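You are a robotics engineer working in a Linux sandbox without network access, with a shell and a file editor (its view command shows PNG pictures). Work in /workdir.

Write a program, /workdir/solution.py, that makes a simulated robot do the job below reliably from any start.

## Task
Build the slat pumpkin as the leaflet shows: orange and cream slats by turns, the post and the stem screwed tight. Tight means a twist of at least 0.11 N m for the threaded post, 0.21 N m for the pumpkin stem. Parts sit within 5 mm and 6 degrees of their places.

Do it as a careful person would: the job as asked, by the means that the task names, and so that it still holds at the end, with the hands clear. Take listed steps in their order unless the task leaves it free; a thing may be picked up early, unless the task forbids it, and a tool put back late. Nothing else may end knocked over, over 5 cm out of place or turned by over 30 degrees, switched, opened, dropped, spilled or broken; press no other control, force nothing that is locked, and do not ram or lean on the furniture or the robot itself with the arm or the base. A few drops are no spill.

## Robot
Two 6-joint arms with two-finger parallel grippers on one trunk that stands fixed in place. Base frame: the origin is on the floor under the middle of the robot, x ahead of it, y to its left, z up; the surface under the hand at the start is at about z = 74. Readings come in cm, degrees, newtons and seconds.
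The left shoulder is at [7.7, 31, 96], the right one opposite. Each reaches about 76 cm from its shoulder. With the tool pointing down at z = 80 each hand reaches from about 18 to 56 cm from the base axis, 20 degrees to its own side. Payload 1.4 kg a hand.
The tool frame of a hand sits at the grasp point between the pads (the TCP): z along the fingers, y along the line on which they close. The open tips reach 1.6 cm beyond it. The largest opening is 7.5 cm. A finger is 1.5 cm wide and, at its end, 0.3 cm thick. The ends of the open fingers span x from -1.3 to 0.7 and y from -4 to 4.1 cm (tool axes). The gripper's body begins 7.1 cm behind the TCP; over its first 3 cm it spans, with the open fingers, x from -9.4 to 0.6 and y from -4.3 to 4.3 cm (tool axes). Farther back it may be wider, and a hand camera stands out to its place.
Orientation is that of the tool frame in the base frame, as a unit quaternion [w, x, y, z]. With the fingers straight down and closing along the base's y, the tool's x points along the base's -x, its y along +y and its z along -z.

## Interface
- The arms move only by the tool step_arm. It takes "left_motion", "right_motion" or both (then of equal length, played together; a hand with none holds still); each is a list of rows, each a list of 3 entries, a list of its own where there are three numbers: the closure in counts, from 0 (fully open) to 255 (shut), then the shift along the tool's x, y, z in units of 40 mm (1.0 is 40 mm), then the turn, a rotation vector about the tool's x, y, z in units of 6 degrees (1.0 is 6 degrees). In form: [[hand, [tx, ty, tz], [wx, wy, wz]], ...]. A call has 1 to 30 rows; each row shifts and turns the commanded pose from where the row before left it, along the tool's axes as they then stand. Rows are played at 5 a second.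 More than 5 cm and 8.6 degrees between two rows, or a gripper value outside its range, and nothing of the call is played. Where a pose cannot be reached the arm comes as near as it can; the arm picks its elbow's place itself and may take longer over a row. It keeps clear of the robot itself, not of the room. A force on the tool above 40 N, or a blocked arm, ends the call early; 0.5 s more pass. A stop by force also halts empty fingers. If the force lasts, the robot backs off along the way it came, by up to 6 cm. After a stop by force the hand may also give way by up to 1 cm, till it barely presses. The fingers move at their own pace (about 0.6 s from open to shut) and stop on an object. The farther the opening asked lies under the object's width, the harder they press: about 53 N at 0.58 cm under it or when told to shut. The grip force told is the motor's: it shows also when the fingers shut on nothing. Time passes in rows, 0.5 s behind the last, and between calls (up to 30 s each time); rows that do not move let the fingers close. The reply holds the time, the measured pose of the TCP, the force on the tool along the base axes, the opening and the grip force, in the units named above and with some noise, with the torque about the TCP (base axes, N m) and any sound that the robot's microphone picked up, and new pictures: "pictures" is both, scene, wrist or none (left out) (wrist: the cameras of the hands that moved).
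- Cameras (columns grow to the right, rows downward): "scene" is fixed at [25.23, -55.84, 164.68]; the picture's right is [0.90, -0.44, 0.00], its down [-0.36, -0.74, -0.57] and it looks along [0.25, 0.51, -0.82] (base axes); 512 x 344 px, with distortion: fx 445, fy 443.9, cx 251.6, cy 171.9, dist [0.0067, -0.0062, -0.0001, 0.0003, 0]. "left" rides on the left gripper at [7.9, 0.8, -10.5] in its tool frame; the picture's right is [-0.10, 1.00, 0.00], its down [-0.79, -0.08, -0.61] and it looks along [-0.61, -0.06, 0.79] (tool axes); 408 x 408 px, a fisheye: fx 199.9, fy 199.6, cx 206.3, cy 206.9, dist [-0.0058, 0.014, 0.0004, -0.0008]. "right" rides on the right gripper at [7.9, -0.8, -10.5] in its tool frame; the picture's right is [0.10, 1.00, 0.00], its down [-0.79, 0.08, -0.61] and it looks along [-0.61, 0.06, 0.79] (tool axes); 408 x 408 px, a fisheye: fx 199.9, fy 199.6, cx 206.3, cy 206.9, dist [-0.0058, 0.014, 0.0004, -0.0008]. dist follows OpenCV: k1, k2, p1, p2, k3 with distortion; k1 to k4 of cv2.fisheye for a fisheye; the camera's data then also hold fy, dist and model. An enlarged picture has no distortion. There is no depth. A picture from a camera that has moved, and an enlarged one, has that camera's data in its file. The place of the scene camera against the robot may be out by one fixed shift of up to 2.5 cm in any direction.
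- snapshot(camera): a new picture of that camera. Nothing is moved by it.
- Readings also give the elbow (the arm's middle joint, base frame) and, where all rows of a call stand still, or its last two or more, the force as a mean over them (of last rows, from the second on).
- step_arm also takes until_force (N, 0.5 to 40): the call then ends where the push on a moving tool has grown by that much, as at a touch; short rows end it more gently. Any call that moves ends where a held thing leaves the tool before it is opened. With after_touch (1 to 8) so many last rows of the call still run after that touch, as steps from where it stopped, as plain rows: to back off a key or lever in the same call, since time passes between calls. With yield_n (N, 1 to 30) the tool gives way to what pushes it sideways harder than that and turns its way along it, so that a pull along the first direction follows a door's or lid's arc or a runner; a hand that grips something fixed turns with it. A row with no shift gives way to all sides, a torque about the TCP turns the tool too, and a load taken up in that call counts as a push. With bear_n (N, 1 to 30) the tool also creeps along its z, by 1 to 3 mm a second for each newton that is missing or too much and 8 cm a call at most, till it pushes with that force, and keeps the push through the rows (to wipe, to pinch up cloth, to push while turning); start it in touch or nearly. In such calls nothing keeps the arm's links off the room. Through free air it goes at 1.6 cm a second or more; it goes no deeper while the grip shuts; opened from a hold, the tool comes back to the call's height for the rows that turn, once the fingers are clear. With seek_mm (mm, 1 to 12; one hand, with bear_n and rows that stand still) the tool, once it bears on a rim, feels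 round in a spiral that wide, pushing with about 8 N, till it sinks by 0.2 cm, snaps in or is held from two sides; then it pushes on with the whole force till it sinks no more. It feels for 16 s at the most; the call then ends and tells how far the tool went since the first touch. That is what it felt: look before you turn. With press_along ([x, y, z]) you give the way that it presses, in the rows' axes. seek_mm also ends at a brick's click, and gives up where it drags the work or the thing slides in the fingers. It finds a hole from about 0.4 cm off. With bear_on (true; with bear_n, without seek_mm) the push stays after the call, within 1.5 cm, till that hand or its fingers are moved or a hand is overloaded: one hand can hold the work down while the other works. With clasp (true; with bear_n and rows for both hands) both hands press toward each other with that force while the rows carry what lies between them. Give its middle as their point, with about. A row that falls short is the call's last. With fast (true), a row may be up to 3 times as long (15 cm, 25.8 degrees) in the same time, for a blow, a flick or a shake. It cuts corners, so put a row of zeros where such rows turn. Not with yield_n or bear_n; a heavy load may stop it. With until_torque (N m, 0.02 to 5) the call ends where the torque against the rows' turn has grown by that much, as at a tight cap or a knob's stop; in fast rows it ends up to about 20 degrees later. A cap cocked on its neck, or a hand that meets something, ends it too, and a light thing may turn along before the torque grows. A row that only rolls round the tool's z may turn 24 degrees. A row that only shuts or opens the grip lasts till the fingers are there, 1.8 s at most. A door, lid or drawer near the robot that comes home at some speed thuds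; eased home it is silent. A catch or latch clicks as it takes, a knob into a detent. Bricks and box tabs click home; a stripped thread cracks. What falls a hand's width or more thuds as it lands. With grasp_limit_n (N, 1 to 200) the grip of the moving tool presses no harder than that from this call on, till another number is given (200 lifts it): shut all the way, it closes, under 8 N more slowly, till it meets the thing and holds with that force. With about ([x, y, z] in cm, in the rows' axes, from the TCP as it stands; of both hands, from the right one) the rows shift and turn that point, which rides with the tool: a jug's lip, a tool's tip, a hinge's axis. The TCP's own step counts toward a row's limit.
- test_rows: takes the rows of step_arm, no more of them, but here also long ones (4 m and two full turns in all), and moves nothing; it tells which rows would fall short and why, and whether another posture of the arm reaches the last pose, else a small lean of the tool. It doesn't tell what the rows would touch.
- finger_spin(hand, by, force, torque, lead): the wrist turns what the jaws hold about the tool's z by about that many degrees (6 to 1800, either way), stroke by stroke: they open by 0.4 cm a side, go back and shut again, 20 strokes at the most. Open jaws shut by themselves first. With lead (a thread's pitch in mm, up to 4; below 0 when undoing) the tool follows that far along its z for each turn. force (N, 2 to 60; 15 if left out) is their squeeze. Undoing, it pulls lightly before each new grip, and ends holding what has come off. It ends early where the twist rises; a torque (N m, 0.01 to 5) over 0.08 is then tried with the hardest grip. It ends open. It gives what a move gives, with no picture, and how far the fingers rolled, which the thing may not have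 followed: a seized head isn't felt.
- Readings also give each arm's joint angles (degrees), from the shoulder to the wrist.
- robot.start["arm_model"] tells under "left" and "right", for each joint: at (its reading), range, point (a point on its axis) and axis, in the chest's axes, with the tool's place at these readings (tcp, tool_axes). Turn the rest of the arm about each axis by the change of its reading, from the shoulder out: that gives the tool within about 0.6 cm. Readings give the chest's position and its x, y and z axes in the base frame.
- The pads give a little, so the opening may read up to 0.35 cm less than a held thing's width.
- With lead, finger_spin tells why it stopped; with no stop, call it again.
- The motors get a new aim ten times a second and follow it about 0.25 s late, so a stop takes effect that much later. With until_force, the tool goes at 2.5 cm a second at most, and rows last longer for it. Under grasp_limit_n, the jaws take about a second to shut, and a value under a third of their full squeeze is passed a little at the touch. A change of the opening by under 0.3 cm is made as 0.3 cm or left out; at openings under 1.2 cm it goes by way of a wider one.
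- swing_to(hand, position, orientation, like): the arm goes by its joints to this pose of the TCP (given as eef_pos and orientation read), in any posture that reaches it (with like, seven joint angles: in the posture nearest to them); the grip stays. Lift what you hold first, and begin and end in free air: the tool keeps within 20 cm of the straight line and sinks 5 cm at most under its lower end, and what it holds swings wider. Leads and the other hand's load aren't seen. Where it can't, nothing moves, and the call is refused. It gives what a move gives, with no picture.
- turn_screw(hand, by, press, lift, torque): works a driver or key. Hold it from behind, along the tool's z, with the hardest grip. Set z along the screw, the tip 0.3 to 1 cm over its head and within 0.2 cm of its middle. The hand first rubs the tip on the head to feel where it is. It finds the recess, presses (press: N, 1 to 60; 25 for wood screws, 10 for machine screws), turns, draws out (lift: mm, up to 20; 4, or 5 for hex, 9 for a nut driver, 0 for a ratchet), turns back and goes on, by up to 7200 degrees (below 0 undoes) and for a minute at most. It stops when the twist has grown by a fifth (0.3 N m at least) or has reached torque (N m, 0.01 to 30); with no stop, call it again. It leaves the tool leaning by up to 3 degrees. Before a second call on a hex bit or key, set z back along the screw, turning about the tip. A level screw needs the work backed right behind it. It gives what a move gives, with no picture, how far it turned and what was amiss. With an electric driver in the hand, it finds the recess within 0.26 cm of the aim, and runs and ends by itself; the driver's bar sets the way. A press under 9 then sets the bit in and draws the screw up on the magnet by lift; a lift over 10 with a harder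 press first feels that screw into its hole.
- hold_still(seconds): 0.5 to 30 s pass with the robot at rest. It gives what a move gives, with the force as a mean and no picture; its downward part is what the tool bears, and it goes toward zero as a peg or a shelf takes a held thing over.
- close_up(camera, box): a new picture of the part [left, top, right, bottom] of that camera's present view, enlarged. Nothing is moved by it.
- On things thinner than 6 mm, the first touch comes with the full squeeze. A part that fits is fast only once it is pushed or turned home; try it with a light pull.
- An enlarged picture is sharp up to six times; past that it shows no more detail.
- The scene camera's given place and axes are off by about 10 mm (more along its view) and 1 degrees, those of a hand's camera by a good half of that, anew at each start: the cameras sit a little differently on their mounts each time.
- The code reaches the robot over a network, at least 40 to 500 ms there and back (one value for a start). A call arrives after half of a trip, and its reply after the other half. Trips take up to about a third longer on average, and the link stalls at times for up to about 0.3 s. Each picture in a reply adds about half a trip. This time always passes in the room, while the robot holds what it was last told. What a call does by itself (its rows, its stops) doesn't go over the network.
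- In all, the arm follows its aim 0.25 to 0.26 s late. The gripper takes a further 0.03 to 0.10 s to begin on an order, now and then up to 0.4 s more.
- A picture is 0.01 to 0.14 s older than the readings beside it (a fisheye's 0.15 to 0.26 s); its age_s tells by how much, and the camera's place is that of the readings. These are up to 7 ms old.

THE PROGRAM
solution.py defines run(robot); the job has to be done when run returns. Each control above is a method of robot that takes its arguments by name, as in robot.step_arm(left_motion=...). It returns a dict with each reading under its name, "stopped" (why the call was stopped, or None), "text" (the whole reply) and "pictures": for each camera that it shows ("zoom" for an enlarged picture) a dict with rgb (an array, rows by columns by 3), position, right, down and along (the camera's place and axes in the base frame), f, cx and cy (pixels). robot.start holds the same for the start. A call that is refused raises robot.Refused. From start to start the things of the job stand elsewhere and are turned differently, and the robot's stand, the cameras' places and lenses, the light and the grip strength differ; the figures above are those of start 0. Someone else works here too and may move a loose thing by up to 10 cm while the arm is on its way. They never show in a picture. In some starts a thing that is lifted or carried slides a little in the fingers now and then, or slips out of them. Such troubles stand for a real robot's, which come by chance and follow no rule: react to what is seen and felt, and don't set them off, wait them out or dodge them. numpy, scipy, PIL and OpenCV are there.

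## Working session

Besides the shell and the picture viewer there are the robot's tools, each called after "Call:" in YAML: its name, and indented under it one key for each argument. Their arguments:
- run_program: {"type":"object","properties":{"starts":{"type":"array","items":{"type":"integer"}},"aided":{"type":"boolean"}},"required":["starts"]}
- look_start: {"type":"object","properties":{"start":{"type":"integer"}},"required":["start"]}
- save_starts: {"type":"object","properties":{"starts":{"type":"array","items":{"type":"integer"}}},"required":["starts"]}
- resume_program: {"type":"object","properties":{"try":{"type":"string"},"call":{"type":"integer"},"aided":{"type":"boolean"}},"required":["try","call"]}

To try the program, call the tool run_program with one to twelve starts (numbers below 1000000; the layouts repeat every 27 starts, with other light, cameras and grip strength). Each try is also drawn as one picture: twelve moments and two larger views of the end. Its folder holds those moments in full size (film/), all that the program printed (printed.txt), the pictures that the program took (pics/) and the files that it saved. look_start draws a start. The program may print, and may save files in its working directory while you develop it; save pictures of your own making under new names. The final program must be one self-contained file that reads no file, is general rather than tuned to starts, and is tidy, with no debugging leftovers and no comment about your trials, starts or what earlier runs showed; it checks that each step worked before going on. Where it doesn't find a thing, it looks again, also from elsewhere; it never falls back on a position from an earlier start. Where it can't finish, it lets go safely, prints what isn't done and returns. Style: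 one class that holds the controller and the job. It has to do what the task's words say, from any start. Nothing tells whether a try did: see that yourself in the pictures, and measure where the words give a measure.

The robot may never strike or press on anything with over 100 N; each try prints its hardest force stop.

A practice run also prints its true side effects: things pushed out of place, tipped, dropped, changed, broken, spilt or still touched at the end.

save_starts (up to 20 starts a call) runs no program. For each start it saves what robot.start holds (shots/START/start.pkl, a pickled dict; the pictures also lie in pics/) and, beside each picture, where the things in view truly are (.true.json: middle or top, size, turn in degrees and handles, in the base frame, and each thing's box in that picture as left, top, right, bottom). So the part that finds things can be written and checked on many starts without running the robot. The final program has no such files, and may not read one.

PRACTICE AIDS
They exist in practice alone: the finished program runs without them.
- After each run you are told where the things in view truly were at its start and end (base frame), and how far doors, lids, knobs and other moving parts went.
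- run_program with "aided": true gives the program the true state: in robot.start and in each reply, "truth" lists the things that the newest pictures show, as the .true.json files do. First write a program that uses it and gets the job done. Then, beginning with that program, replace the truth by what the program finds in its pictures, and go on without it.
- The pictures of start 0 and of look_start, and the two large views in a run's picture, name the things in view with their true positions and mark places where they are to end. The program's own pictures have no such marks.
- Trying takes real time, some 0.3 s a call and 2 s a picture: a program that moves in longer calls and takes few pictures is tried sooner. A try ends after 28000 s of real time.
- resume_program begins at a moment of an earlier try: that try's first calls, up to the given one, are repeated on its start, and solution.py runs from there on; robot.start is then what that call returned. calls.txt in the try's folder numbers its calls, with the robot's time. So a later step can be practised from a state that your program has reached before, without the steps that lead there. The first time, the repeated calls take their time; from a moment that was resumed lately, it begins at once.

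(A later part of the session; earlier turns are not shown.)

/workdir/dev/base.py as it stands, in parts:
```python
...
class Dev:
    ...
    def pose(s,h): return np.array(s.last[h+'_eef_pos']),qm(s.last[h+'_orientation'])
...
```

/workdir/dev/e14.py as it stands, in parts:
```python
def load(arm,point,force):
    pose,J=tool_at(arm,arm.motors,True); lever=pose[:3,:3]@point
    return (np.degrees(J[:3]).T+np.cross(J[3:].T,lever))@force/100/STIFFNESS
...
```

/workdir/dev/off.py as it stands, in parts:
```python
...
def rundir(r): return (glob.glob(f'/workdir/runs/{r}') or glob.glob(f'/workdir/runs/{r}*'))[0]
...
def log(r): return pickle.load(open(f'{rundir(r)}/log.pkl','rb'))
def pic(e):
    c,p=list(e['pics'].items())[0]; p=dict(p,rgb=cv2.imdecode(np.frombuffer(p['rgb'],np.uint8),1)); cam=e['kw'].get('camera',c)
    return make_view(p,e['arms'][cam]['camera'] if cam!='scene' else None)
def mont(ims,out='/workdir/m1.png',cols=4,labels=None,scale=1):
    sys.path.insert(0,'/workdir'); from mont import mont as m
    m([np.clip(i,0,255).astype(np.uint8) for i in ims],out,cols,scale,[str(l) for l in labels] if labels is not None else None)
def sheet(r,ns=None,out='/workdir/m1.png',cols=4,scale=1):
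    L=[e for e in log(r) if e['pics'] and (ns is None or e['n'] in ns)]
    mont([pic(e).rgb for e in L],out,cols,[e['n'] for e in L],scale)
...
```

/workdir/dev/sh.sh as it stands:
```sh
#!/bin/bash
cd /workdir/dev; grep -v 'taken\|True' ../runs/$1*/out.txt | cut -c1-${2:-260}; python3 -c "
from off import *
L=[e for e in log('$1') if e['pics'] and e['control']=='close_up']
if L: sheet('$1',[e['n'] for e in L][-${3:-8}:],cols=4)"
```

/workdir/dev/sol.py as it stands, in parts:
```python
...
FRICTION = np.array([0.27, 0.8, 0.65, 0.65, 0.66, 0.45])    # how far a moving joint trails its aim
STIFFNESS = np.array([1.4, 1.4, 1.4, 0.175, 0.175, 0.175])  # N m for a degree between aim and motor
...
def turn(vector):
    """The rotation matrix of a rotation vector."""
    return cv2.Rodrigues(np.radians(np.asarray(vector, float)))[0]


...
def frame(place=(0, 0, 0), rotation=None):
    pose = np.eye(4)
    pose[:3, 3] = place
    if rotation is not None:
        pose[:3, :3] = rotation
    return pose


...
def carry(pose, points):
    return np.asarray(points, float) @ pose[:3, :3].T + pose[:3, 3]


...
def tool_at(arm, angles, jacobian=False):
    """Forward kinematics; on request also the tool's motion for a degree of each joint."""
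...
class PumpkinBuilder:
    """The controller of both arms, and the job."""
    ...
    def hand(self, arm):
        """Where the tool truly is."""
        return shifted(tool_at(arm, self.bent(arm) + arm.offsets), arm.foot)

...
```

```bash
cd /workdir; dev/sh.sh 019 150 1 | sed 's/\] \[/][/g; s/  */ /g' | cut -c1-125; cd dev; python3 -c "
from off import *
L=[e for e in log('019') if e['pics'] and e['control']=='close_up' and e['kw']['camera']=='right']
L=[e for i,e in enumerate(L) if i%5][:12]
sheet('019',[e['n'] for e in L],cols=4,scale=0.8)"
```

```text
[312 552] right p [ 37.95 -14.02 89.23] q-aim [ 0.34 0.98 0.87 -1.15 -0.48 0.86] F [3.1, 0.6, 0.5] M [0.03, 0.03, 0.0] w 7.47
[314 557] right p [ 30.74 -29.81 89.58] q-aim [0.03 0.49 0.68 0.39 0.88 0.19] F [1.1, 0.6, -1.0] M [-0.08, 0.08, 0.01] w 7.47
[316 558] disc [32.66 -1.66 76.4 ] -52.1687780291531
[317 558] T slotted disc [32.6, -1.0, 75.8] -52.0 0 [74.0, 77.6] {}
[317 558] TRIAL 0 -0.3 3
[318 562] s tab [-0.2 -0.33 0.65] rot [-4.55 9.42 -0.19][-5.2, 3.5, -1.3] 0.5
[319 564] touch tab [-0.16 -0.47 0.1 ] rot [-5.16 9.47 -0.39][5.6, -4.5, 7.8] 0.5
[320 566][0, 0, -3] tab [-0.21 -0.39 0.01] rot [-5.04 9.65 -0.31][-4.1, 3.7, 4.0] 0.5
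[322 568][0, 1, -3] tab [-0.12 -0.25 0.01] rot [-4.89 9.56 -0.29][2.0, -4.3, 9.2] 0.5
[323 569][0, 1.5, -3] tab [-0.17 -0.2 -0. ] rot [-4.83 9.66 -0.26][-0.5, -0.1, 7.3] 0.5
[324 570][0, 2, -3] tab [-0.18 -0.14 -0. ] rot [-4.74 9.69 -0.2 ][3.0, -3.6, 8.8] 0.5
[325 572][0, 2.5, -3] tab [-0.29 0. -0.02] rot [-4.7 9.76 -0.12][-3.2, 1.7, 5.5] 0.5
[326 574][0, 3, -3] tab [-0.16 0.08 -0.01] rot [-4.63 9.57 -0.33][4.9, -6.2, 9.2] 0.5
[327 575][0, 3.5, -3] tab [-0.3 0.22 -0.04] rot [-4.46 9.9 -0.32][-1.5, -0.6, 7.0] 0.5
[329 577][1.5, 0.7, -3] tab [-0.14 0.05 -0. ] rot [-4.69 9.65 -0.23][-4.7, 2.8, 4.4] 0.5
[330 579][2, 0, -3] tab [-0.06 -0.15 0.01] rot [-1.36 10.06 -0.44][-6.3, 4.7, 5.5] 0.5
[332 581][1.5, 0, -3] tab [-0.09 -0.23 0.03] rot [-0.87 4.23 -0.53][2.1, -2.0, 9.4] 0.5
[333 584][0.5, 0, -3] tab [-0.15 -0.3 -0.03] rot [-1.22 0.29 -1.02][1.7, -1.8, 12.3] 0.5
[334 585][0, 0, -5] tab [-0.19 -0.3 -0.1 ] rot [-1.27 0. -1.13][0.8, -1.0, 13.4] 0.5
[336 588] up tab [-0.04 -0.17 0.68] rot [-0.87 -0.28 -1.09][-0.6, 1.4, -1.1] 0.5
[337 588] disc [32.66 -1.67 76.4 ] -52.04470060260652
[338 588] T slotted disc [32.6, -1.0, 75.8] -52.0 0 [74.0, 77.6] {}
[338 588] TRIAL 0 -0.5 3
[339 592] s tab [-0.17 -0.53 0.7 ] rot [-4.81 9.54 -0.35][-5.7, 4.0, -1.8] 0.5
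[340 594] touch tab [-0.23 -0.55 0.09] rot [-5. 9.65 -0.18][3.1, -3.6, 6.5] 0.5
[341 596][0, 0, -3] tab [-0.24 -0.51 -0. ] rot [-4.95 9.59 -0.06][3.3, -2.2, 9.2] 0.5
[343 598][0, 1, -3] tab [-0.24 -0.35 -0.02] rot [-4.75 9.59 0.02][-2.6, 2.0, 5.6] 0.5
[344 599][0, 1.5, -3] tab [-0.3 -0.27 -0.06] rot [-4.66 9.73 0.09][-7.4, 6.4, 4.1] 0.5
[345 600][0, 2, -3] tab [-0.26 -0.24 -0.04] rot [-4.67 9.74 0.17][0.2, -2.3, 8.0] 0.5
[346 602][0, 2.5, -3] tab [-0.27 -0.15 -0.04] rot [-4.62 9.77 0.12][-1.3, -1.3, 6.6] 0.5
[347 604][0, 3, -3] tab [-0.3 -0.06 -0.06] rot [-4.52 9.84 0.21][1.0, -3.0, 8.6] 0.5
[348 605][0, 3.5, -3] tab [-0.34 0.01 -0.05] rot [-4.47 9.95 0.26][-0.7, -1.9, 7.5] 0.5
[350 607][1.5, 0.7, -3] tab [-0.13 -0.15 0.02] rot [-4.58 9.72 0.3 ][4.1, -2.8, 8.8] 0.5
[351 609][2, 0, -3] tab [-0.14 -0.33 -0.03] rot [-1.78 9.9 -0. ][-7.7, 7.5, 3.9] 0.5
[353 611][1.5, 0, -3] tab [-0.16 -0.41 0.02] rot [-1.59 4.05 0.08][4.6, -3.9, 11.2] 0.5
[354 614][0.5, 0, -3] tab [-0.17 -0.46 -0.07] rot [-1.54 0.12 -0.13][2.0, -2.0, 13.2] 0.5
[355 615][0, 0, -5] tab [-0.22 -0.49 -0.11] rot [-1.44 -0.04 -0.26][1.7, -0.4, 14.7] 0.5
[357 618] up tab [-0.21 -0.23 0.47] rot [-0.96 -0.14 -0.17][-0.3, 0.9, -1.4] 0.5
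[358 618] disc [32.67 -1.63 76.4 ] -51.99776899692799
[359 618] T slotted disc [32.7, -1.0, 75.8] -52.0 0 [74.0, 77.6] {}
[359 618] TRIAL 0.2 -0.15 3
[361 623] s tab [ 0.07 -0.18 0.68] rot [-4.93 9.99 -0.16][-2.3, 1.3, -0.2] 0.5
[362 625] touch tab [ 0.06 -0.06 0.06] rot [-4.77 9.69 -0.06][4.8, -3.9, 3.6] 0.5
[363 627][0, 0, -3] tab [ 0.07 0.01 -0.03] rot [-4.72 9.42 0.26][3.6, -2.4, 6.0] 0.5
[365 629][0, 1, -3] tab [ 0.08 0.17 -0.03] rot [-4.58 9.45 0.32][1.6, -0.7, 4.7] 0.5
[366 630][0, 1.5, -3] tab [ 0.09 0.6 -0.04] rot [-4.01 9.39 0.66][-0.6, -0.3, 1.3] 0.5
[367 632][0, 2, -3] tab [ 0.1 0.66 -0.04] rot [-3.78 9.32 0.54][1.1, -2.1, 4.4] 0.5
[368 633][0, 2.5, -3] tab [ 0.09 0.76 -0.07] rot [-3.69 9.27 0.58][4.9, -3.7, 5.8] 0.5
[369 635][0, 3, -3] tab [ 0.03 1.26 -0.16] rot [-2.69 9.4 0.74][-5.5, 3.2, 1.0] 0.5
[371 637][1.5, 0.7, -3] tab [ 0.12 0.96 -0.17] rot [-2.89 9.14 0.57][-8.8, 7.8, -0.6] 0.5
[372 639][2, 0, -3] tab [ 0.21 0.82 -0.13] rot [0.96 8.98 0.11][-6.7, 5.1, 1.1] 0.5
[374 641][1.5, 0, -3] tab [ 0.17 0.69 -1.06] rot [1.08 3.64 0.28][2.6, -2.6, 3.3] 0.5
[375 644][0.5, 0, -3] tab [ 0.14 0.62 -1.28] rot [ 0.83 -0.44 0.18][3.0, -2.8, 4.8] 0.5
[376 645][0, 0, -5] tab [ 0.04 0.61 -1.33] rot [ 1.01 -0.51 0.03][1.3, -0.1, 6.8] 0.5
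[378 648] up tab [-0.09 0.67 0.28] rot [ 1.21 -0.6 -0.2 ][-0.8, -0.3, -3.5] 0.5
[379 648] disc [32.81 -1.58 76.4 ] -51.90278184471239
[380 648] T slotted disc [32.8, -1.1, 75.8] -52.0 0 [74.0, 77.6] {}
[380 648] TRIAL -0.2 -0.3 5
[384 656] s tab [-0.44 0.01 0.08] rot [-4.64 10.21 0.16][2.3, -1.0, 1.5] 0.5
[385 658] touch tab [-0.45 -0.07 0.06] rot [-4.78 9.9 0.16][0.9, 0.6, 3.6] 0.5
[386 659][0, 0, -5] tab [-0.42 0.02 -0.08] rot [-4.59 9.86 0.18][4.4, -2.9, 10.3] 0.5
[388 661][0, 1, -5] tab [-0.44 0.13 -0.09] rot [-4.46 9.91 0.25][1.8, -1.5, 9.6] 0.5
[389 663][0, 1.5, -5] tab [-0.46 0.19 -0.11] rot [-4.5 9.82 0.28][-4.3, 3.8, 6.2] 0.5
[390 664][0, 2, -5] tab [-0.41 0.27 -0.1 ] rot [-4.4 9.78 0.48][0.9, -0.1, 8.1] 0.5
[391 666][0, 2.5, -5] tab [-0.44 0.37 -0.11] rot [-4.28 9.85 0.46][-2.9, 1.9, 7.9] 0.5
[392 667][0, 3, -5] tab [-0.4 0.52 -0.14] rot [-4.17 9.87 0.59][-2.1, 0.7, 7.4] 0.5
[393 669][0, 3.5, -5] tab [-0.4 0.58 -0.13] rot [-4.07 9.86 0.61][0.3, -1.0, 8.9] 0.5
[395 671][1.5, 0.7, -5] tab [-0.28 0.31 -0.11] rot [-4.24 9.51 0.46][-4.5, 3.3, 7.2] 0.5
[396 672][2, 0, -5] tab [-0.19 0.15 -0.1 ] rot [-0.4 9.98 0.1 ][-6.8, 6.2, 6.2] 0.5
[398 675][1.5, 0, -5] tab [ 0.08 0.05 -0.12] rot [-0.5 3.77 0.2 ][2.3, -2.7, 11.8] 0.5
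[399 677][0.5, 0, -5] tab [ 0.14 -0.01 -0.15] rot [-0.52 -0.75 0.13][3.4, -2.4, 15.0] 0.5
[400 679][0, 0, -7] tab [ 0.03 -0.08 -0.22] rot [-0.6 -0.69 0.06][-0.1, 1.5, 13.8] 0.5
[402 681] up tab [ 0.03 -0.1 0.33] rot [-0.58 -0.83 -0.03][0.7, -0.4, -1.4] 0.5
[403 681] disc [32.74 -1.51 76.4 ] -51.8644637645881
[404 681] T slotted disc [32.8, -1.0, 75.8] -52.0 0 [74.0, 77.6] {}
[404 681] TRIAL 0 -0.5 5
[408 690] s tab [-0.18 -0.24 -0.04] rot [-4.66 10.42 0.4 ][0.1, 0.0, -0.7] 0.5
[409 692] touch tab [-0.13 -0.32 -0.07] rot [-4.99 9.89 0. ][5.6, -4.3, 3.3] 0.5
[410 693][0, 0, -5] tab [-0.11 -0.25 -0.19] rot [-4.88 9.65 -0.02][4.8, -2.5, 7.4] 0.5
[412 695][0, 1, -5] tab [-0.08 -0.14 -0.22] rot [-4.78 9.59 -0.02][3.3, -1.0, 6.1] 0.5
[413 697][0, 1.5, -5] tab [-0.09 -0.07 -0.23] rot [-4.6 9.53 -0.05][3.5, -2.6, 6.7] 0.5
[414 698][0, 2, -5] tab [-0.07 0.07 -0.23] rot [-4.49 9.52 0.07][2.3, -2.1, 6.3] 0.5
[415 700][0, 2.5, -5] tab [-0.08 0.15 -0.23] rot [-4.37 9.53 0.1 ][2.3, -3.8, 5.8] 0.5
[416 701][0, 3, -5] tab [-0.17 0.32 -0.23] rot [-4.2 9.7 0.12][-2.8, 0.5, 3.8] 0.5
[417 703][0, 3.5, -5] tab [-0.09 0.38 -0.23] rot [-3.95 9.53 0.1 ][2.0, -3.8, 7.1] 0.5
[419 705][1.5, 0.7, -5] tab [ 0.04 0.1 -0.23] rot [-4.19 9.08 0.02][-0.5, 1.6, 4.4] 0.5
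[420 706][2, 0, -5] tab [ 0.16 0.01 -0.22] rot [-0.55 9.04 -0.83][-4.4, 4.2, 5.3] 0.5
[422 709][1.5, 0, -5] tab [ 0.17 -0.08 -0.17] rot [-0.62 3.41 -0.78][2.0, -2.2, 8.6] 0.5
[423 711][0.5, 0, -5] tab [ 0.18 -0.16 -0.19] rot [-0.97 -0.7 -0.67][2.3, -1.8, 10.9] 0.5
[424 713][0, 0, -7] tab [ 0.09 -0.18 -0.26] rot [-0.77 -0.96 -0.98][1.0, 0.5, 11.4] 0.5
[426 715] up tab [ 0.13 -0.26 0.5 ] rot [-0.73 -1.17 -0.99][-0.5, 1.1, -2.2] 0.5
[427 715] disc [32.72 -1.49 76.4 ] -51.82570414346736
[428 715] T slotted disc [32.8, -1.0, 75.8] -52.0 0 [74.0, 77.6] {}
[428 715] TRIAL 0 -0.3 1.5
[430 722] s tab [-0.12 -0.29 0.6 ] rot [-5.02 10.02 0.08][-6.2, 4.3, -0.8] 0.5
[431 723] touch tab [-0.03 -0.19 -0.12] rot [-4.84 9.56 0.57][3.6, -2.4, 2.6] 0.5
[432 725][0, 0, -1.5] tab [-0.04 -0.16 -0.13] rot [-4.82 9.31 0.5 ][1.2, 1.1, 2.7] 0.5
[434 727][0, 1, -1.5] tab [ 0.01 0. -0.16] rot [-4.63 9.26 0.52][0.8, -0.6, 1.9] 0.5
[435 728][0, 1.5, -1.5] tab [ 0.06 0.1 -0.14] rot [-4.45 9.15 0.48][5.3, -5.3, 3.8] 0.5
[436 730][0, 2, -1.5] tab [-0.07 0.29 -0.18] rot [-4.25 9.39 0.61][-4.5, 2.7, 0.7] 0.5
[437 732][0, 2.5, -1.5] tab [ 0.13 0.65 -0.16] rot [-3.55 8.99 0.73][3.0, -3.0, 2.7] 0.5
[438 733][0, 3, -1.5] tab [ 0.16 1.04 -0.21] rot [-2.79 8.87 0.65][3.2, -5.1, 3.6] 0.5
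[440 735][1.5, 0.7, -1.5] tab [ 0.67 0.8 -0.33] rot [-3.15 8.02 0.67][-4.1, 3.9, -0.5] 0.5
[441 737][2, 0, -1.5] tab [ 1.12 0.44 -0.4 ] rot [0.35 7.25 0.23][-7.7, 7.9, -2.2] 0.5
[443 740][1.5, 0, -1.5] tab [ 1.09 0.45 -0.92] rot [0.7 2.28 0.2 ][3.7, -3.9, 1.0] 0.5
[444 742][0.5, 0, -1.5] tab [ 1.06 0.36 -1.25] rot [ 0.51 -1.74 0.39][3.9, -2.6, 4.2] 0.5
[445 743][0, 0, -3.5] tab [ 0.96 0.32 -1.32] rot [ 0.39 -1.94 0.2 ][1.2, 0.2, 2.4] 0.5
[447 746] up tab [0.8 0.38 0.16] rot [ 0.68 -1.9 -0.03][-0.1, 0.2, -2.7] 0.5
```

View /workdir/m1.png

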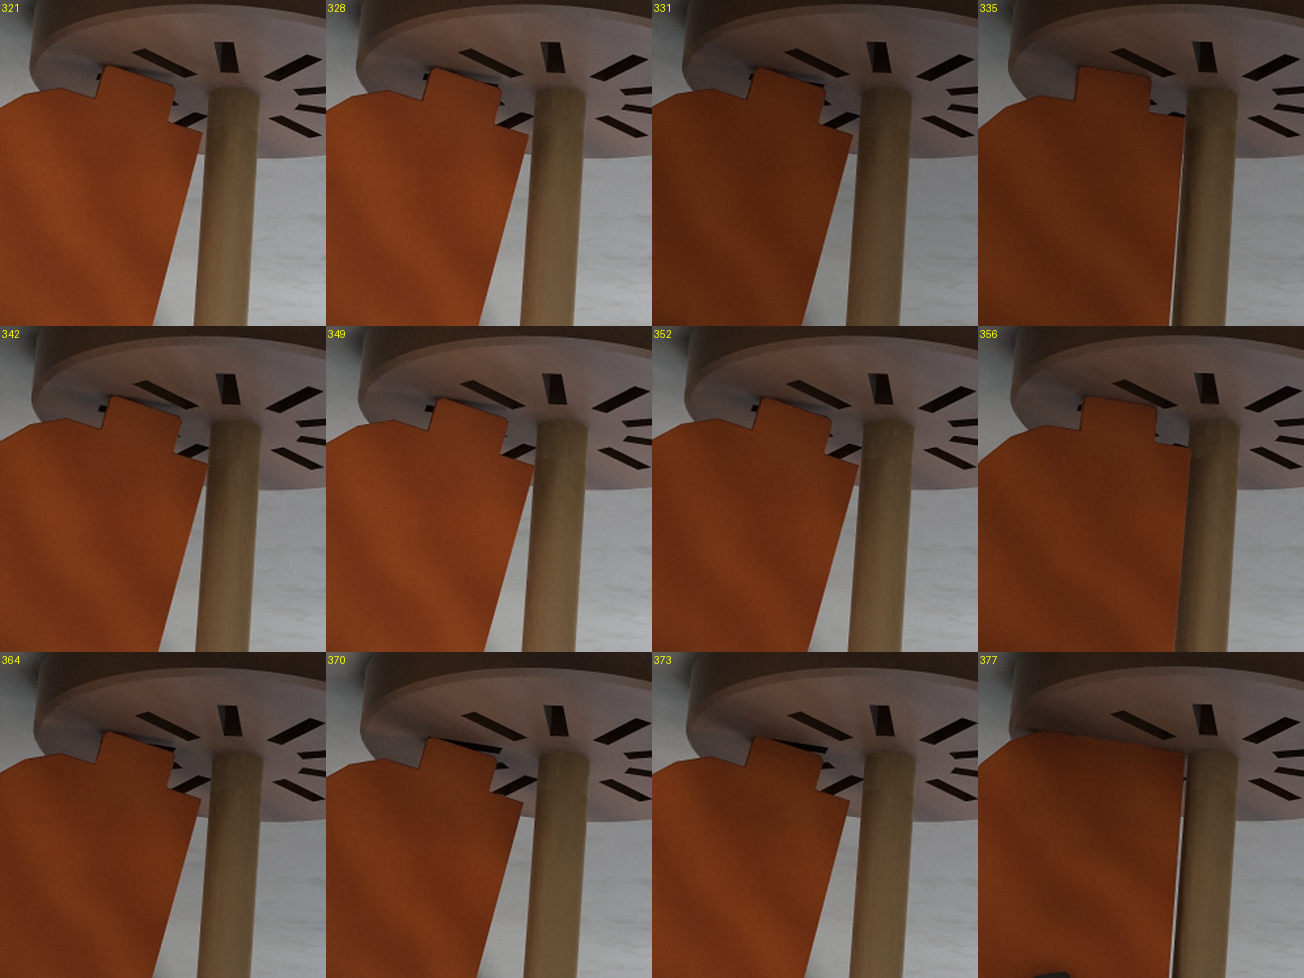

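```bash
cd /workdir/dev; cat > t17.py <<'EOF'
from off import *
S=pickle.load(open(rundir('019')+'/states.pkl','rb'))
b=PumpkinBuilder.__new__(PumpkinBuilder); b.__dict__.update(pickle.loads(S[318]))
arm=b.left; held=b.held@frame([-4.1,0,1.3]); tab=carry(held,[3.73,0,-1.3]); R=turn([0,0,-16])
for e in log('019'):
    if e['control']!='step_arm' or not (317<e['n']<328 or 338<e['n']<343 or 359<e['n']<379 or 428<e['n']<440): continue
    a=e['arms']['left']; q=a['motors']; pose,J=tool_at(arm,q,True); lever=pose[:3,:3]@tab
    A=(np.degrees(J[:3]).T+np.cross(J[3:].T,lever))/100/STIFFNESS[:,None]@R
    lag=a['aim']-q
    F=np.linalg.lstsq(A/FRICTION[:,None],lag/FRICTION,rcond=None)[0]
    print(e['n'],'q',q-[0,0,0,0,0,0],'lag',lag,'F',F,'z %.2f'%(carry(a['hand'],tab)[2]-76.4))
print(A)
EOF
python3 t17.py | sed 's/  */ /g'
```

```text
318 q [42.44 49.48 55. 66.92 86.6 29.07] lag [ 3.64 -9.45 10.12 -5.59 8.71 2.43] F [ 1.82 -1.51 -13.23] z 0.65
319 q [42.24 49.42 56.48 65.28 85.99 28.78] lag [-0.37 1.54 -3.86 3.74 -0.64 -0.3 ] F [-1.05 1.44 5.52] z 0.10
320 q [42.19 49.6 56.4 65.4 86.02 28.79] lag [-0.32 1.44 -0.11 -0.13 -0.67 -0.31] F [-0.1 -0.23 -1.3 ] z 0.01
322 q [42.1 49.63 56.29 65.46 86.19 28.69] lag [-0.22 2.36 0.52 -0.32 0.06 -0.38] F [-0.17 -0.41 -4.6 ] z 0.01
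323 q [42.07 49.62 56.35 65.53 86.21 28.69] lag [-0.48 2.42 0.57 0.48 1.44 -0.77] F [-0.15 0.56 -4.61] z -0.00
324 q [42.05 49.63 56.33 65.61 86.28 28.71] lag [-0.6 2.44 0.65 0.84 2.05 -0.99] F [-0.15 0.99 -4.67] z -0.00
325 q [41.96 49.3 56.98 65.38 86.29 28.68] lag [-0.65 2.81 0.05 1.5 2.74 -1.16] F [-0.23 1.5 -4.42] z -0.02
326 q [41.89 49.31 56.91 65.31 86.4 28.41] lag [-0.72 2.83 0.18 2.01 3.33 -1.09] F [-0.31 1.85 -4.62] z -0.01
327 q [41.83 49.43 56.8 65.68 86.4 28.32] lag [-0.79 2.73 0.35 2.06 4.03 -1.19] F [-0.22 2.2 -4.87] z -0.04
339 q [42.47 49.91 54.19 67.29 86.31 29.08] lag [ 4.89 -13.24 19.28 -13.67 8.92 2.99] F [ 3.55 -5.43 -26.17] z 0.70
340 q [42.4 49.82 55.8 65.78 86.11 29.3 ] lag [-0.31 1.49 -3.81 3.5 -0.73 -0.52] F [-0.98 1.34 5.34] z 0.09
341 q [42.39 49.67 56.27 65.43 86.2 29.41] lag [-0.3 1.7 -0.59 0.1 -0.82 0.28] F [-0.2 -0.36 -0.96] z -0.00
360 q [42.03 50.4 53.3 67.6 86.4 28.59] lag [ 5.49 -13.66 20.04 -13.95 8.93 3.7 ] F [ 3.43 -6.06 -27.74] z 0.68
361 q [41.76 50.81 52.69 68.28 85.97 28.6 ] lag [-0.18 0.54 -0.78 1.06 -0.64 -0.31] F [-0.39 0.28 1.31] z 0.68
362 q [42.11 50.06 55.17 66.2 86.38 28.8 ] lag [-0.85 1.51 -3.37 3.52 -1.46 -0.51] F [-0.95 1.42 6.33] z 0.06
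363 q [42.1 49.51 56.31 65.39 86.59 29.1 ] lag [ 0.01 0.3 -0.7 0.19 0.06 0.09] F [-0.01 0.09 0.53] z -0.03
365 q [41.99 49.47 56.36 65.47 86.7 29.02] lag [ 0.13 1.29 -0.23 -0.04 0.83 0.01] F [-0.03 -0.08 -2.72] z -0.03
366 q [41.83 49.29 56.67 65.57 87.28 29.11] lag [ 0. 1.54 -0.42 0.78 1.63 -0.48] F [-0.16 0.63 -2.69] z -0.04
367 q [41.9 49.32 56.58 65.67 87.5 29.02] lag [-0.21 1.54 -0.28 1.11 2.1 -0.58] F [-0.14 1.05 -2.56] z -0.04
368 q [41.86 49.12 56.98 65.45 87.61 29. ] lag [-0.31 1.76 -0.62 1.74 2.67 -0.76] F [-0.22 1.53 -2.23] z -0.07
369 q [41.84 49.38 56.67 66.07 88.47 28.99] lag [-0.44 1.53 -0.26 1.57 2.48 -0.94] F [-0.16 1.58 -2.08] z -0.16
371 q [42.08 49.42 56.59 65.77 88.41 29.09] lag [-0.82 1.52 -0.12 2.31 3.25 -1.24] F [-0.15 2.36 -1.56] z -0.17
372 q [44.28 53.41 49.11 70.91 92. 30.28] lag [-2.62 -2.8 6.73 -7.67 -2.57 -1.45] F [ 2.9 -1.06 -3.7 ] z -0.13
374 q [46.02 44.62 66.36 57.85 94.89 31.88] lag [ -1.78 10.58 -19.15 10. -1.44 -1.03] F [-3.37 3.19 17.26] z -1.06
375 q [47.28 38.97 76.48 49.79 96.93 32.69] lag [ -1.24 5.72 -10.19 5.05 -0.95 -0.34] F [-2.18 1.74 8.71] z -1.28
376 q [47.48 38.84 76.83 49.61 97.12 32.71] lag [-0.01 0.71 0.08 -0.93 0.12 0.54] F [ 0.58 -0.41 -2.23] z -1.33
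378 q [47.32 37.81 74.79 52.69 97.2 32.49] lag [ 0.24 2.44 2.68 -2.35 -0.47 0.7 ] F [ 1.57 -1.57 -11.43] z 0.28
429 q [42.08 49.39 55.19 66.7 86.31 29.1 ] lag [ 4.78 -13.31 19.24 -14.04 9.92 3.19] F [ 4. -5.13 -26.52] z 0.66
430 q [41.67 49.98 54.38 67.4 85.92 28.91] lag [-0.06 0.64 -1.16 1.35 -0.56 -0.43] F [-0.51 0.35 1.47] z 0.60
431 q [42.03 49.32 56.89 65.09 86.48 29.5 ] lag [-0.74 1.76 -4.25 4.29 -1.46 -1.25] F [-1.21 1.82 7.27] z -0.12
432 q [42.09 48.82 57.79 64.47 86.6 29.48] lag [ 0.07 0.3 -0.93 0.55 0.07 -0.11] F [-0.14 0.23 0.85] z -0.13
434 q [41.99 48.82 57.8 64.49 86.79 29.38] lag [ 0.16 0.77 -0.68 0.46 0.32 -0.09] F [-0.2 0.06 -0.74] z -0.16
435 q [41.99 48.8 57.76 64.54 86.99 29.3 ] lag [-0.12 0.85 -0.52 1.32 1.51 -0.41] F [-0.24 0.95 -0.76] z -0.14
436 q [41.89 48.75 57.97 64.69 87.08 29.3 ] lag [-0.16 0.94 -0.68 1.61 2.11 -0.61] F [-0.21 1.32 -0.77] z -0.18
437 q [41.88 48.7 57.88 64.78 87.89 29.29] lag [-0.28 1.02 -0.53 1.97 1.99 -0.79] F [-0.35 1.47 -0.65] z -0.16
438 q [41.87 48.72 57.89 64.98 88.62 29.09] lag [-0.42 1.03 -0.49 2.2 1.96 -0.79] F [-0.4 1.61 -0.35] z -0.21
[[-0.17 -0.28 0. ]
 [-0.13 0.06 -0.31]
 [-0.24 0.12 -0.17]
 [-1.83 0.89 0.06]
 [ 0.72 1.41 -0.23]
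 [ 0.02 -0.4 0.04]]
```

```bash
cd /workdir/dev; cat > t17.py <<'EOF'
from off import *
S=pickle.load(open(rundir('019')+'/states.pkl','rb'))
R=turn([0,0,-16])
for n in list(range(318,328))+list(range(339,343))+list(range(361,379))+list(range(430,439)):
    b=PumpkinBuilder.__new__(PumpkinBuilder); b.__dict__.update(pickle.loads(S[n]))
    arm=b.left; held=b.held@frame([-4.1,0,1.3]); tab=carry(held,[3.73,0,-1.3])
    q=arm.motors; pose,J=tool_at(arm,q,True); lever=pose[:3,:3]@tab
    A=(np.degrees(J[:3]).T+np.cross(J[3:].T,lever))/100/STIFFNESS[:,None]@R
    lag=arm.aim-q
    F=np.linalg.lstsq(A/FRICTION[:,None],lag/FRICTION,rcond=None)[0]
    print(n,'lag',lag,'F',F,'z %.2f'%(carry(b.hand(arm),tab)[2]-76.4))
EOF
python3 t17.py | sed 's/  */ /g'
```

```text
318 lag [-0.56 1.47 -2.37 2.09 -1.25 -0.59] F [-0.63 0.76 3.62] z 0.65
319 lag [-0.37 1.62 -0.2 0. -0.64 -0.3 ] F [-0.14 -0.18 -1.35] z 0.10
320 lag [-0.32 2.39 0.41 -0.26 0.23 -0.47] F [-0.11 -0.22 -4.3 ] z 0.01
321 lag [-0.32 2.39 0.41 -0.26 0.23 -0.47] F [-0.11 -0.22 -4.3 ] z 0.01
322 lag [-0.51 2.42 0.63 0.55 1.46 -0.78] F [-0.16 0.59 -4.6 ] z 0.01
323 lag [-0.62 2.46 0.62 0.92 2.13 -0.97] F [-0.15 1.05 -4.6 ] z -0.00
324 lag [-0.74 2.47 0.7 1.27 2.75 -1.19] F [-0.14 1.49 -4.67] z -0.00
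325 lag [-0.79 2.83 0.1 1.93 3.43 -1.36] F [-0.23 2. -4.42] z -0.02
326 lag [-0.86 2.85 0.24 2.43 4.03 -1.29] F [-0.3 2.35 -4.63] z -0.01
327 lag [-0.94 2.77 0.41 2.51 4.72 -1.39] F [-0.22 2.7 -4.85] z -0.04
339 lag [-0.38 1.4 -2.2 2. -0.93 -0.3 ] F [-0.63 0.63 2.85] z 0.70
340 lag [-0.31 1.55 -0.12 -0.25 -0.73 0.38] F [-0.09 -0.49 -1.52] z 0.09
341 lag [-0.3 2.66 -0.07 -0.05 0.09 0.12] F [-0.2 -0.36 -3.97] z -0.00
342 lag [-0.3 2.66 -0.07 -0.05 0.09 0.12] F [-0.2 -0.36 -3.97] z -0.00
361 lag [-0.5 0.76 -0.88 1.44 -1.06 -0.31] F [-0.48 0.46 2.2 ] z 0.68
362 lag [ 0.01 -0.25 0.43 -0.61 0.27 0.39] F [ 0.25 -0.18 -0.56] z 0.06
363 lag [ 0.01 1.25 -0.18 0.04 0.94 -0.06] F [ 0.01 0.09 -2.48] z -0.03
364 lag [ 0.01 1.25 -0.18 0.04 0.94 -0.06] F [ 0.01 0.09 -2.48] z -0.03
365 lag [-0.16 1.35 -0.12 0.88 2.21 -0.39] F [-0.05 0.93 -2.71] z -0.03
366 lag [-0.14 1.56 -0.37 1.21 2.32 -0.67] F [-0.16 1.12 -2.69] z -0.04
367 lag [-0.35 1.56 -0.22 1.53 2.77 -0.77] F [-0.13 1.53 -2.53] z -0.04
368 lag [-0.45 1.79 -0.57 2.19 3.35 -0.95] F [-0.22 2.03 -2.22] z -0.07
369 lag [-0.58 1.56 -0.2 2.01 3.18 -1.14] F [-0.16 2.08 -2.08] z -0.16
370 lag [-0.58 1.56 -0.2 2.01 3.18 -1.14] F [-0.16 2.08 -2.08] z -0.16
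371 lag [-0.42 1.18 -0.75 -2.54 1.03 -0.26] F [ 1.35 0.01 -1.53] z -0.17
372 lag [-0.04 1.79 -1.9 -3.06 1.45 0.56] F [ 1.55 -0.3 -1.96] z -0.13
373 lag [-0.04 1.79 -1.9 -3.06 1.45 0.56] F [ 1.55 -0.3 -1.96] z -0.13
374 lag [ 0.02 0.07 -0.07 -3.01 1.08 0.47] F [ 1.52 -0.43 -1.46] z -1.06
375 lag [ 0.2 0.57 0.43 -1.11 0.32 0.55] F [ 0.66 -0.51 -2.72] z -1.28
376 lag [ 0.08 1.41 0.64 0.73 -0.39 0.49] F [-0.13 -0.36 -4.13] z -1.33
377 lag [ 0.08 1.41 0.64 0.73 -0.39 0.49] F [-0.13 -0.36 -4.13] z -1.33
378 lag [-0.27 -0.66 -2.18 2.14 -0.78 -0.28] F [-1.42 0.69 6.5 ] z 0.28
430 lag [-0.38 1.1 -1.74 1.98 -0.89 -0.65] F [-0.63 0.72 2.73] z 0.60
431 lag [ 0.12 -0.2 -0.04 -0.07 0.19 -0.13] F [ 0.04 0.03 -0. ] z -0.12
432 lag [ 0.07 0.78 -0.67 0.49 0.51 -0.19] F [-0.13 0.23 -0.65] z -0.13
433 lag [ 0.07 0.78 -0.67 0.49 0.51 -0.19] F [-0.13 0.23 -0.65] z -0.13
434 lag [-0.12 0.83 -0.57 1.37 1.71 -0.49] F [-0.21 1.06 -0.74] z -0.16
435 lag [-0.26 0.88 -0.46 1.77 2.2 -0.61] F [-0.24 1.44 -0.76] z -0.14
436 lag [-0.3 0.97 -0.62 2.06 2.8 -0.8 ] F [-0.22 1.82 -0.76] z -0.18
437 lag [-0.42 1.05 -0.47 2.4 2.69 -0.99] F [-0.35 1.96 -0.66] z -0.16
438 lag [-0.57 1.06 -0.43 2.65 2.64 -0.99] F [-0.41 2.1 -0.33] z -0.21
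```

```bash
cd /workdir/dev; cat > t18.py <<'EOF'
from off import *
import sys
def data(run,name='left'):
    S=pickle.load(open(rundir(run)+'/states.pkl','rb')); L={e['n']:e for e in log(run)}
    out=[]
    for n in sorted(S):
        if L[n]['control']!='step_arm' or name+'_motion' not in L[n]['kw']: continue
        b=PumpkinBuilder.__new__(PumpkinBuilder); b.__dict__.update(pickle.loads(S[n]))
        arm=getattr(b,name); q=arm.motors; pose,J=tool_at(arm,q,True); r=b.reading
        tau=-(np.degrees(J[:3]).T@np.array(r[name+'_force'])/100+J[3:].T@np.array(r[name+'_moment']))
        out.append(np.r_[n,arm.aim-q,tau,q])
    return np.array(out)
if __name__=='__main__':
  for run in ('019','009','013'):
    D=data(run)
    print(run,len(D))
    for j in range(6):
        A=np.c_[D[:,1+j],np.ones(len(D))]; c=np.linalg.lstsq(A,D[:,7+j],rcond=None)[0]
        print(j,'K %.3f off %.2f res %.3f  lag sd %.2f'%(c[0],c[1],np.std(A@c-D[:,7+j]),D[:,1+j].std()))
  D=data('019')
  for r in D[:45:2]: print(int(r[0]),r[1:7],r[7:13]/STIFFNESS-r[1:7])
EOF
python3 t18.py | sed 's/  */ /g'
```

```text
019 97
0 K 0.869 off 0.13 res 0.316 lag sd 0.30
1 K 1.047 off 0.21 res 1.555 lag sd 1.31
2 K 1.357 off 1.51 res 1.159 lag sd 1.14
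3 K 0.072 off -0.11 res 1.137 lag sd 1.90
4 K 0.141 off 0.06 res 0.129 lag sd 1.62
5 K 0.119 off -0.00 res 0.111 lag sd 0.59Traceback (most recent call last):
  File "/workdir/dev/t18.py", line 15, in <module>
    D=data(run)
  File "/workdir/dev/t18.py", line 4, in data
    S=pickle.load(open(rundir(run)+'/states.pkl','rb')); L={e['n']:e for e in log(run)}
                  ~~~~^^^^^^^^^^^^^^^^^^^^^^^^^^^^^^^^
FileNotFoundError: [Errno 2] No such file or directory: '/workdir/runs/009_start3/states.pkl'
```

```bash
cd /workdir/dev; cat > t19.py <<'EOF'
from off import *
R=turn([0,0,-16])
S=pickle.load(open(rundir('019')+'/states.pkl','rb'))
L={e['n']:e for e in log('019')}
print(L[325]['reply']['text'][:900])
for n in list(range(318,328))+list(range(361,370))+list(range(430,439)):
    if L[n]['control']!='step_arm': continue
    b=PumpkinBuilder.__new__(PumpkinBuilder); b.__dict__.update(pickle.loads(S[n])); arm=b.left
    r=b.reading; F=np.array(r['left_force']); M=np.array(r['left_moment'])
    pose,J=tool_at(arm,arm.motors,True)
    tau=-(np.degrees(J[:3]).T@F/100+J[3:].T@M)
    print(n,'F',F@R,'M',M@R,'tau',tau,'Klag',STIFFNESS*(arm.aim-arm.motors))
print(np.degrees(J[:3]).T/100); print(J[3:].T)
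EOF
python3 t19.py | sed 's/  */ /g'
```

```text
time: 572.0
left_eef_pos: [38.71, -3.68, 87.94]
left_orientation: [0.04, 0.118, 0.99, -0.069]
left_force: [-3.2, 1.7, 5.5]
left_moment: [-0.24, 0.15, 0.01]
left_width: 0.5
left_finger_force: 56.9
left_joint angles: [42.0, 49.3, 0.0, 57.0, 65.4, 86.3, 28.7]
left_elbow: [22.39, 15.29, 113.2]
right_eef_pos: [30.35, -30.23, 89.66]
right_orientation: [0.262, -0.635, 0.697, 0.208]
right_force: [2.8, -1.6, 0.4]
right_moment: [-0.02, 0.12, 0.02]
right_width: 7.47
right_finger_force: 0.0
right_joint angles: [-17.4, -0.8, 0.0, 127.3, 60.3, 51.3, -104.5]
right_elbow: [7.59, -30.5, 122.41]
left joints allow a turn about the tool's z of: [150.0, -90.0]
chest position: [-0.03, 0.01, 96.01]
chest axes: [[1.0, 0.0, 0.0001], [0.0, 1.0, 0.0], [-0.0001, 0.0, 1.0]]
318 F [-5.96 1.93 -1.3 ] M [-0. -0.09 0.06] tau [-0.57 -0.96 -1.76 -1.41 0.09 0.05] Klag [-0.79 2.06 -3.32 0.37 -0.22 -0.1 ]
319 F [ 6.62 -2.78 7.8 ] M [0.14 0.12 0.04] tau [ 0.48 3.91 3.58 1.55 0.07 -0.22] Klag [-0.51 2.26 -0.28 0. -0.11 -0.05]
320 F [-4.96 2.43 4. ] M [0.03 0.08 0.01] tau [-0.18 1.27 -0.48 -1.43 0.17 0.07] Klag [-0.45 3.35 0.58 -0.05 0.04 -0.08]
322 F [ 3.11 -3.58 9.2 ] M [0.02 0.15 0.02] tau [-0.71 4.35 3.25 0.89 0.62 -0.25] Klag [-0.71 3.38 0.88 0.1 0.25 -0.14]
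323 F [-0.45 -0.23 7.3 ] M [-0.17 0.14 -0.02] tau [-0.22 3.22 1.7 -0.14 0.52 -0.07] Klag [-0.87 3.44 0.87 0.16 0.37 -0.17]
324 F [ 3.88 -2.63 8.8 ] M [-0.19 0.1 0.06] tau [-0.1 4.32 3.34 1.08 0.57 -0.26] Klag [-1.03 3.46 0.99 0.22 0.48 -0.21]
325 F [-3.54 0.75 5.5 ] M [-0.27 0.08 0.01] tau [-0.51 2.23 0.53 -0.82 0.61 -0.04] Klag [-1.1 3.97 0.15 0.34 0.6 -0.24]
326 F [ 6.42 -4.61 9.2 ] M [-0.27 0.18 0.03] tau [-0.36 4.71 4.21 1.81 0.79 -0.34] Klag [-1.21 3.99 0.33 0.43 0.71 -0.23]
327 F [-1.28 -0.99 7. ] M [-0.34 0.08 0.06] tau [-0.64 3.16 1.63 -0.13 0.79 -0.18] Klag [-1.31 3.87 0.57 0.44 0.83 -0.24]
361 F [-2.57 0.62 -0.2 ] M [ 0.02 -0.09 0.04] tau [-0.31 -0.21 -0.6 -0.55 0.04 0.01] Klag [-0.7 1.07 -1.23 0.25 -0.18 -0.05]
362 F [ 5.69 -2.43 3.6 ] M [ 0.07 0.13 -0.05] tau [ 0.3 1.97 2.28 1.33 0.04 -0.09] Klag [ 0.01 -0.35 0.61 -0.11 0.05 0.07]
363 F [ 4.12 -1.31 6. ] M [ 0.02 0.17 -0.02] tau [ 0.41 2.88 2.41 0.86 0.12 -0.1 ] Klag [ 0.02 1.75 -0.25 0.01 0.16 -0.01]
365 F [ 1.73 -0.23 4.7 ] M [-0.15 0.11 0.01] tau [ 0.32 2.21 1.55 0.35 0.22 -0.08] Klag [-0.22 1.89 -0.16 0.15 0.39 -0.07]
366 F [-0.49 -0.45 1.3 ] M [-0.16 0.1 0.04] tau [-0.26 0.55 0.24 -0.08 0.32 -0.09] Klag [-0.2 2.19 -0.51 0.21 0.41 -0.12]
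367 F [ 1.64 -1.72 4.4 ] M [-0.22 0.08 0.01] tau [-0.32 2.18 1.68 0.55 0.48 -0.14] Klag [-0.49 2.19 -0.31 0.27 0.48 -0.13]
368 F [ 5.73 -2.21 5.8 ] M [-0.2 0.13 0.01] tau [ 0.42 3.06 2.96 1.44 0.29 -0.18] Klag [-0.64 2.5 -0.79 0.38 0.59 -0.17]
369 F [-6.17 1.56 1. ] M [-0.25 0.01 0.02] tau [-0.74 0.04 -1.23 -1.42 0.49 0.03] Klag [-0.81 2.18 -0.28 0.35 0.56 -0.2 ]
430 F [-7.15 2.42 -0.8 ] M [ 0.01 -0.08 0.03] tau [-0.65 -0.85 -1.96 -1.74 0.11 0.11] Klag [-0.54 1.54 -2.44 0.35 -0.16 -0.11]
431 F [ 4.12 -1.31 2.6 ] M [0.02 0.09 0. ] tau [ 0.43 1.43 1.65 0.94 -0.02 -0.09] Klag [ 0.17 -0.28 -0.05 -0.01 0.03 -0.02]
432 F [0.85 1.39 2.7 ] M [ 0.02 0.12 -0.06] tau [ 0.71 1.11 0.6 -0.08 -0.14 0.09] Klag [ 0.1 1.09 -0.94 0.08 0.09 -0.03]
434 F [ 0.93 -0.36 1.9 ] M [-0.13 0.03 0.03] tau [ 0.1 0.96 0.76 0.27 0.17 -0.08] Klag [-0.17 1.17 -0.79 0.24 0.3 -0.09]
435 F [ 6.56 -3.63 3.8 ] M [-0.16 0.19 -0.01] tau [ 0.03 2.21 2.75 1.7 0.37 -0.22] Klag [-0.36 1.24 -0.65 0.31 0.38 -0.11]
436 F [-5.07 1.36 0.7 ] M [-0.23 0.06 0.08] tau [-0.54 -0.05 -1.09 -1.2 0.43 -0.05] Klag [-0.42 1.36 -0.87 0.36 0.49 -0.14]
437 F [ 3.71 -2.06 2.7 ] M [-0.23 0.08 0.06] tau [ 0.07 1.58 1.78 1.05 0.33 -0.21] Klag [-0.59 1.46 -0.66 0.42 0.47 -0.17]
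438 F [ 4.48 -4.02 3.6 ] M [-0.17 0.1 0.02] tau [-0.61 2.07 2.36 1.38 0.54 -0.25] Klag [-0.79 1.48 -0.6 0.46 0.46 -0.17]
[[-0.33 -0.33 -0. ]
 [-0.06 0.05 -0.45]
 [-0.19 0.17 -0.25]
 [-0.18 0.16 0. ]
 [ 0.11 0.12 -0.03]
 [-0.01 -0.04 0. ]]
[[ 0. 0. -1. ]
 [ 0.67 0.74 0. ]
 [ 0.67 0.74 0. ]
 [ 0.67 0.74 -0. ]
 [ 0.74 -0.66 0.15]
 [-0.09 0.12 0.99]]
```

```bash
cd /workdir/dev; ls ../shots/0 ../shots/0/pics; cat ../mont.py | head -30; python3 -c "
from off import *
ims=[np.array(Image.open(f'../shots/{s}/pics/000_left.png').convert('RGB')) for s in range(0,30)]
mont(ims,cols=8,labels=range(30),scale=0.42)"
```

```text
../shots/0:
pics
start.pkl

../shots/0/pics:
000_left.json
000_left.png
000_left.true.json
000_right.json
000_right.png
000_right.true.json
000_scene.json
000_scene.png
000_scene.true.json
import sys, numpy as np
from PIL import Image, ImageDraw
def mont(files, out, cols=4, scale=1.0, labels=None):
    ims=[Image.open(f).convert('RGB') if isinstance(f,str) else Image.fromarray(f) for f in files]
    ims=[i.resize((int(i.width*scale),int(i.height*scale)),Image.LANCZOS) for i in ims]
    w=max(i.width for i in ims);h=max(i.height for i in ims)
    rows=(len(ims)+cols-1)//cols
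    M=Image.new('RGB',(w*cols,h*rows))
    for k,i in enumerate(ims):
        d=ImageDraw.Draw(i); l=labels[k] if labels else (files[k][-28:] if isinstance(files[k],str) else str(k))
        d.text((2,2),l,fill=(255,255,0))
        M.paste(i,((k%cols)*w,(k//cols)*h))
    M.save(out)
if __name__=='__main__':
    mont(sys.argv[4:],sys.argv[1],int(sys.argv[2]),float(sys.argv[3]))
```

View /workdir/m1.png

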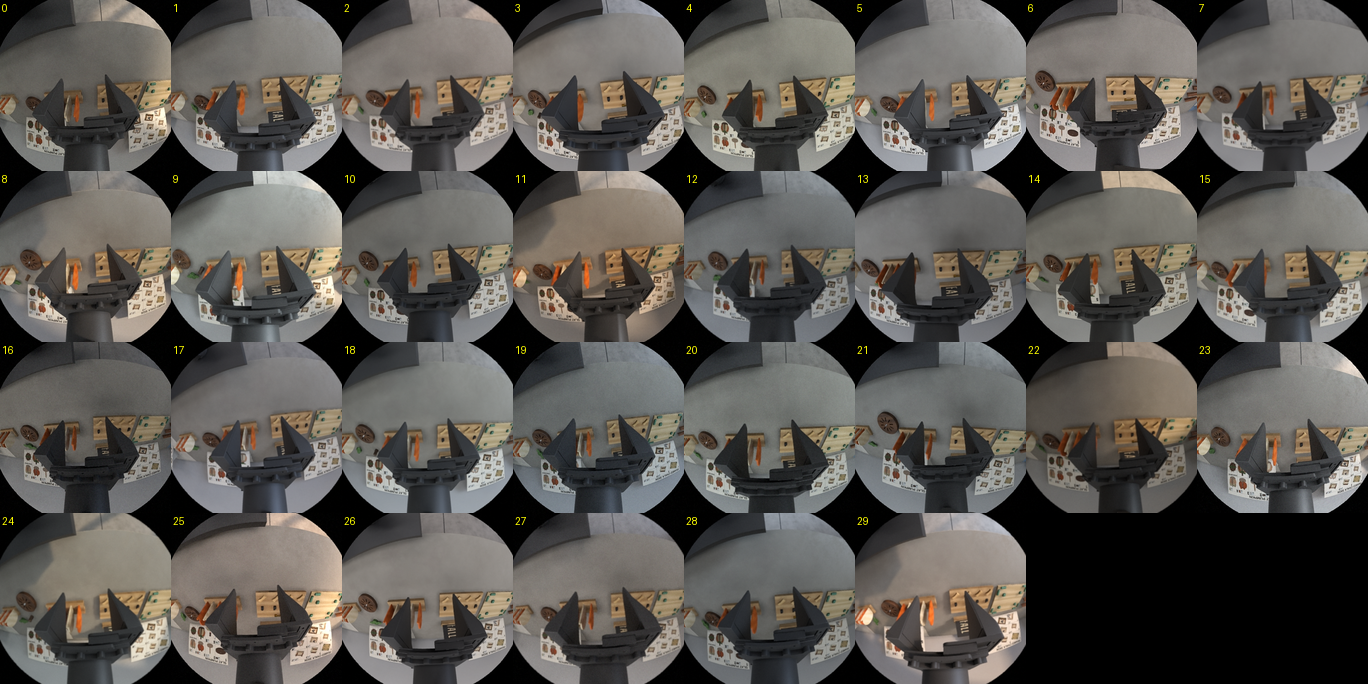

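```bash
cd /workdir/dev; python3 -c "
from off import *
ims=[];lab=[]
for r in ('009','015','016_start3','017'):
    for e in log(r):
        if e['pics'] and e['control']=='close_up' and (r!='009' or e['n']>66):
            ims.append(pic(e).rgb); lab.append(r[:3]+' %d %s'%(e['n'],e['kw']['camera']))
print(len(ims))
mont(ims[:24],cols=6,labels=lab,scale=0.52)
import json
for s in range(27):
    T={}
    for c in ('scene','left','right'):
        j=json.load(open(f'../shots/{s}/pics/000_{c}.true.json'))
        for t in (j if isinstance(j,list) else j['things']): T[t['name']]=t
    g=lambda n:(T[n].get('centre') or T[n].get('middle'))[:2] if n in T else None
    print(s,'disc',g('slotted disc'),'stem',g('pumpkin stem'),'cap',g('leaf cap'),T.get('leaf cap',{}).get('yaw'),'post',g('threaded post'))
"
```

```text
27
0 disc [55.1, 7.0] stem [68.1, 14.3] cap [54.0, -35.3] -166.0 post [62.5, 25.0]
1 disc [57.4, 0.0] stem [69.3, 2.8] cap [63.7, -14.1] -9.0 post [62.5, 20.0]
2 disc [50.6, 9.3] stem [65.7, 10.0] cap [64.0, -19.6] 155.0 post [62.5, 25.0]
3 disc [49.1, -3.8] stem [65.1, -13.3] cap [63.0, -24.6] -63.0 post [62.5, 15.0]
4 disc [44.0, -2.5] stem [66.7, 9.6] cap [64.6, -24.9] 135.0 post [62.5, 20.0]
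5 disc [54.6, 7.6] stem [67.8, 15.1] cap [64.0, -18.7] 155.0 post [62.5, 25.0]
6 disc [43.0, 1.2] stem [64.7, -4.6] cap [72.0, -34.8] 134.0 post [62.5, 15.0]
7 disc [48.0, 3.5] stem [56.1, 17.5] cap [48.9, -39.4] 0.0 post [62.5, 25.0]
8 disc [42.5, 11.7] stem [57.3, -1.2] cap [66.8, -24.7] 96.0 post [62.5, 25.0]
9 disc [42.0, -5.7] stem [50.7, 8.2] cap [56.9, -4.8] 92.0 post [62.5, 20.0]
10 disc [43.2, 3.3] stem [56.8, 12.2] cap [64.4, -15.5] -34.0 post [62.5, 20.0]
11 disc [52.4, 6.2] stem [67.9, 17.3] cap [63.1, -25.8] -96.0 post [62.5, 25.0]
12 disc [46.5, 8.1] stem [63.3, 14.4] cap [63.2, -3.1] 117.0 post [62.5, 25.0]
13 disc [50.9, -5.5] stem [65.1, 4.7] cap [67.6, -6.2] -89.0 post [62.5, 15.0]
14 disc [47.8, 2.8] stem [61.4, 3.0] cap [64.9, -25.2] -125.0 post [62.5, 20.0]
15 disc [53.7, -7.7] stem [56.7, 5.4] cap [63.6, -28.1] 55.0 post [62.5, 15.0]
16 disc [51.2, 4.4] stem [57.5, 17.2] cap [65.4, -4.0] -110.0 post [62.5, 25.0]
17 disc [55.1, 4.9] stem [55.9, 17.9] cap [63.3, -22.3] 100.0 post [62.5, 25.0]
18 disc [45.8, 3.8] stem [63.1, 4.0] cap [63.8, -17.7] -46.0 post [62.5, 25.0]
19 disc [47.9, 5.2] stem [68.3, 4.5] cap [63.9, -8.2] -10.0 post [62.5, 25.0]
20 disc [49.7, 3.0] stem [66.1, 18.8] cap [69.0, -24.7] 14.0 post [62.5, 25.0]
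21 disc [41.8, 12.5] stem [58.7, 15.9] cap [65.7, -19.3] 86.0 post [62.5, 25.0]
22 disc [55.7, -1.5] stem [56.8, 12.2] cap [64.0, -21.1] -164.0 post [62.5, 20.0]
23 disc [46.8, 2.6] stem [60.5, 11.7] cap [62.5, -19.3] 118.0 post [62.5, 25.0]
24 disc [42.0, 5.8] stem [56.0, 0.9] cap [60.4, -12.3] -85.0 post [62.5, 25.0]
25 disc [59.1, -10.3] stem [65.0, 1.9] cap [63.4, -26.9] 152.0 post [62.5, 15.0]
26 disc [45.8, 3.0] stem [62.9, 14.9] cap [65.9, -1.7] 93.0 post [62.5, 25.0]
```

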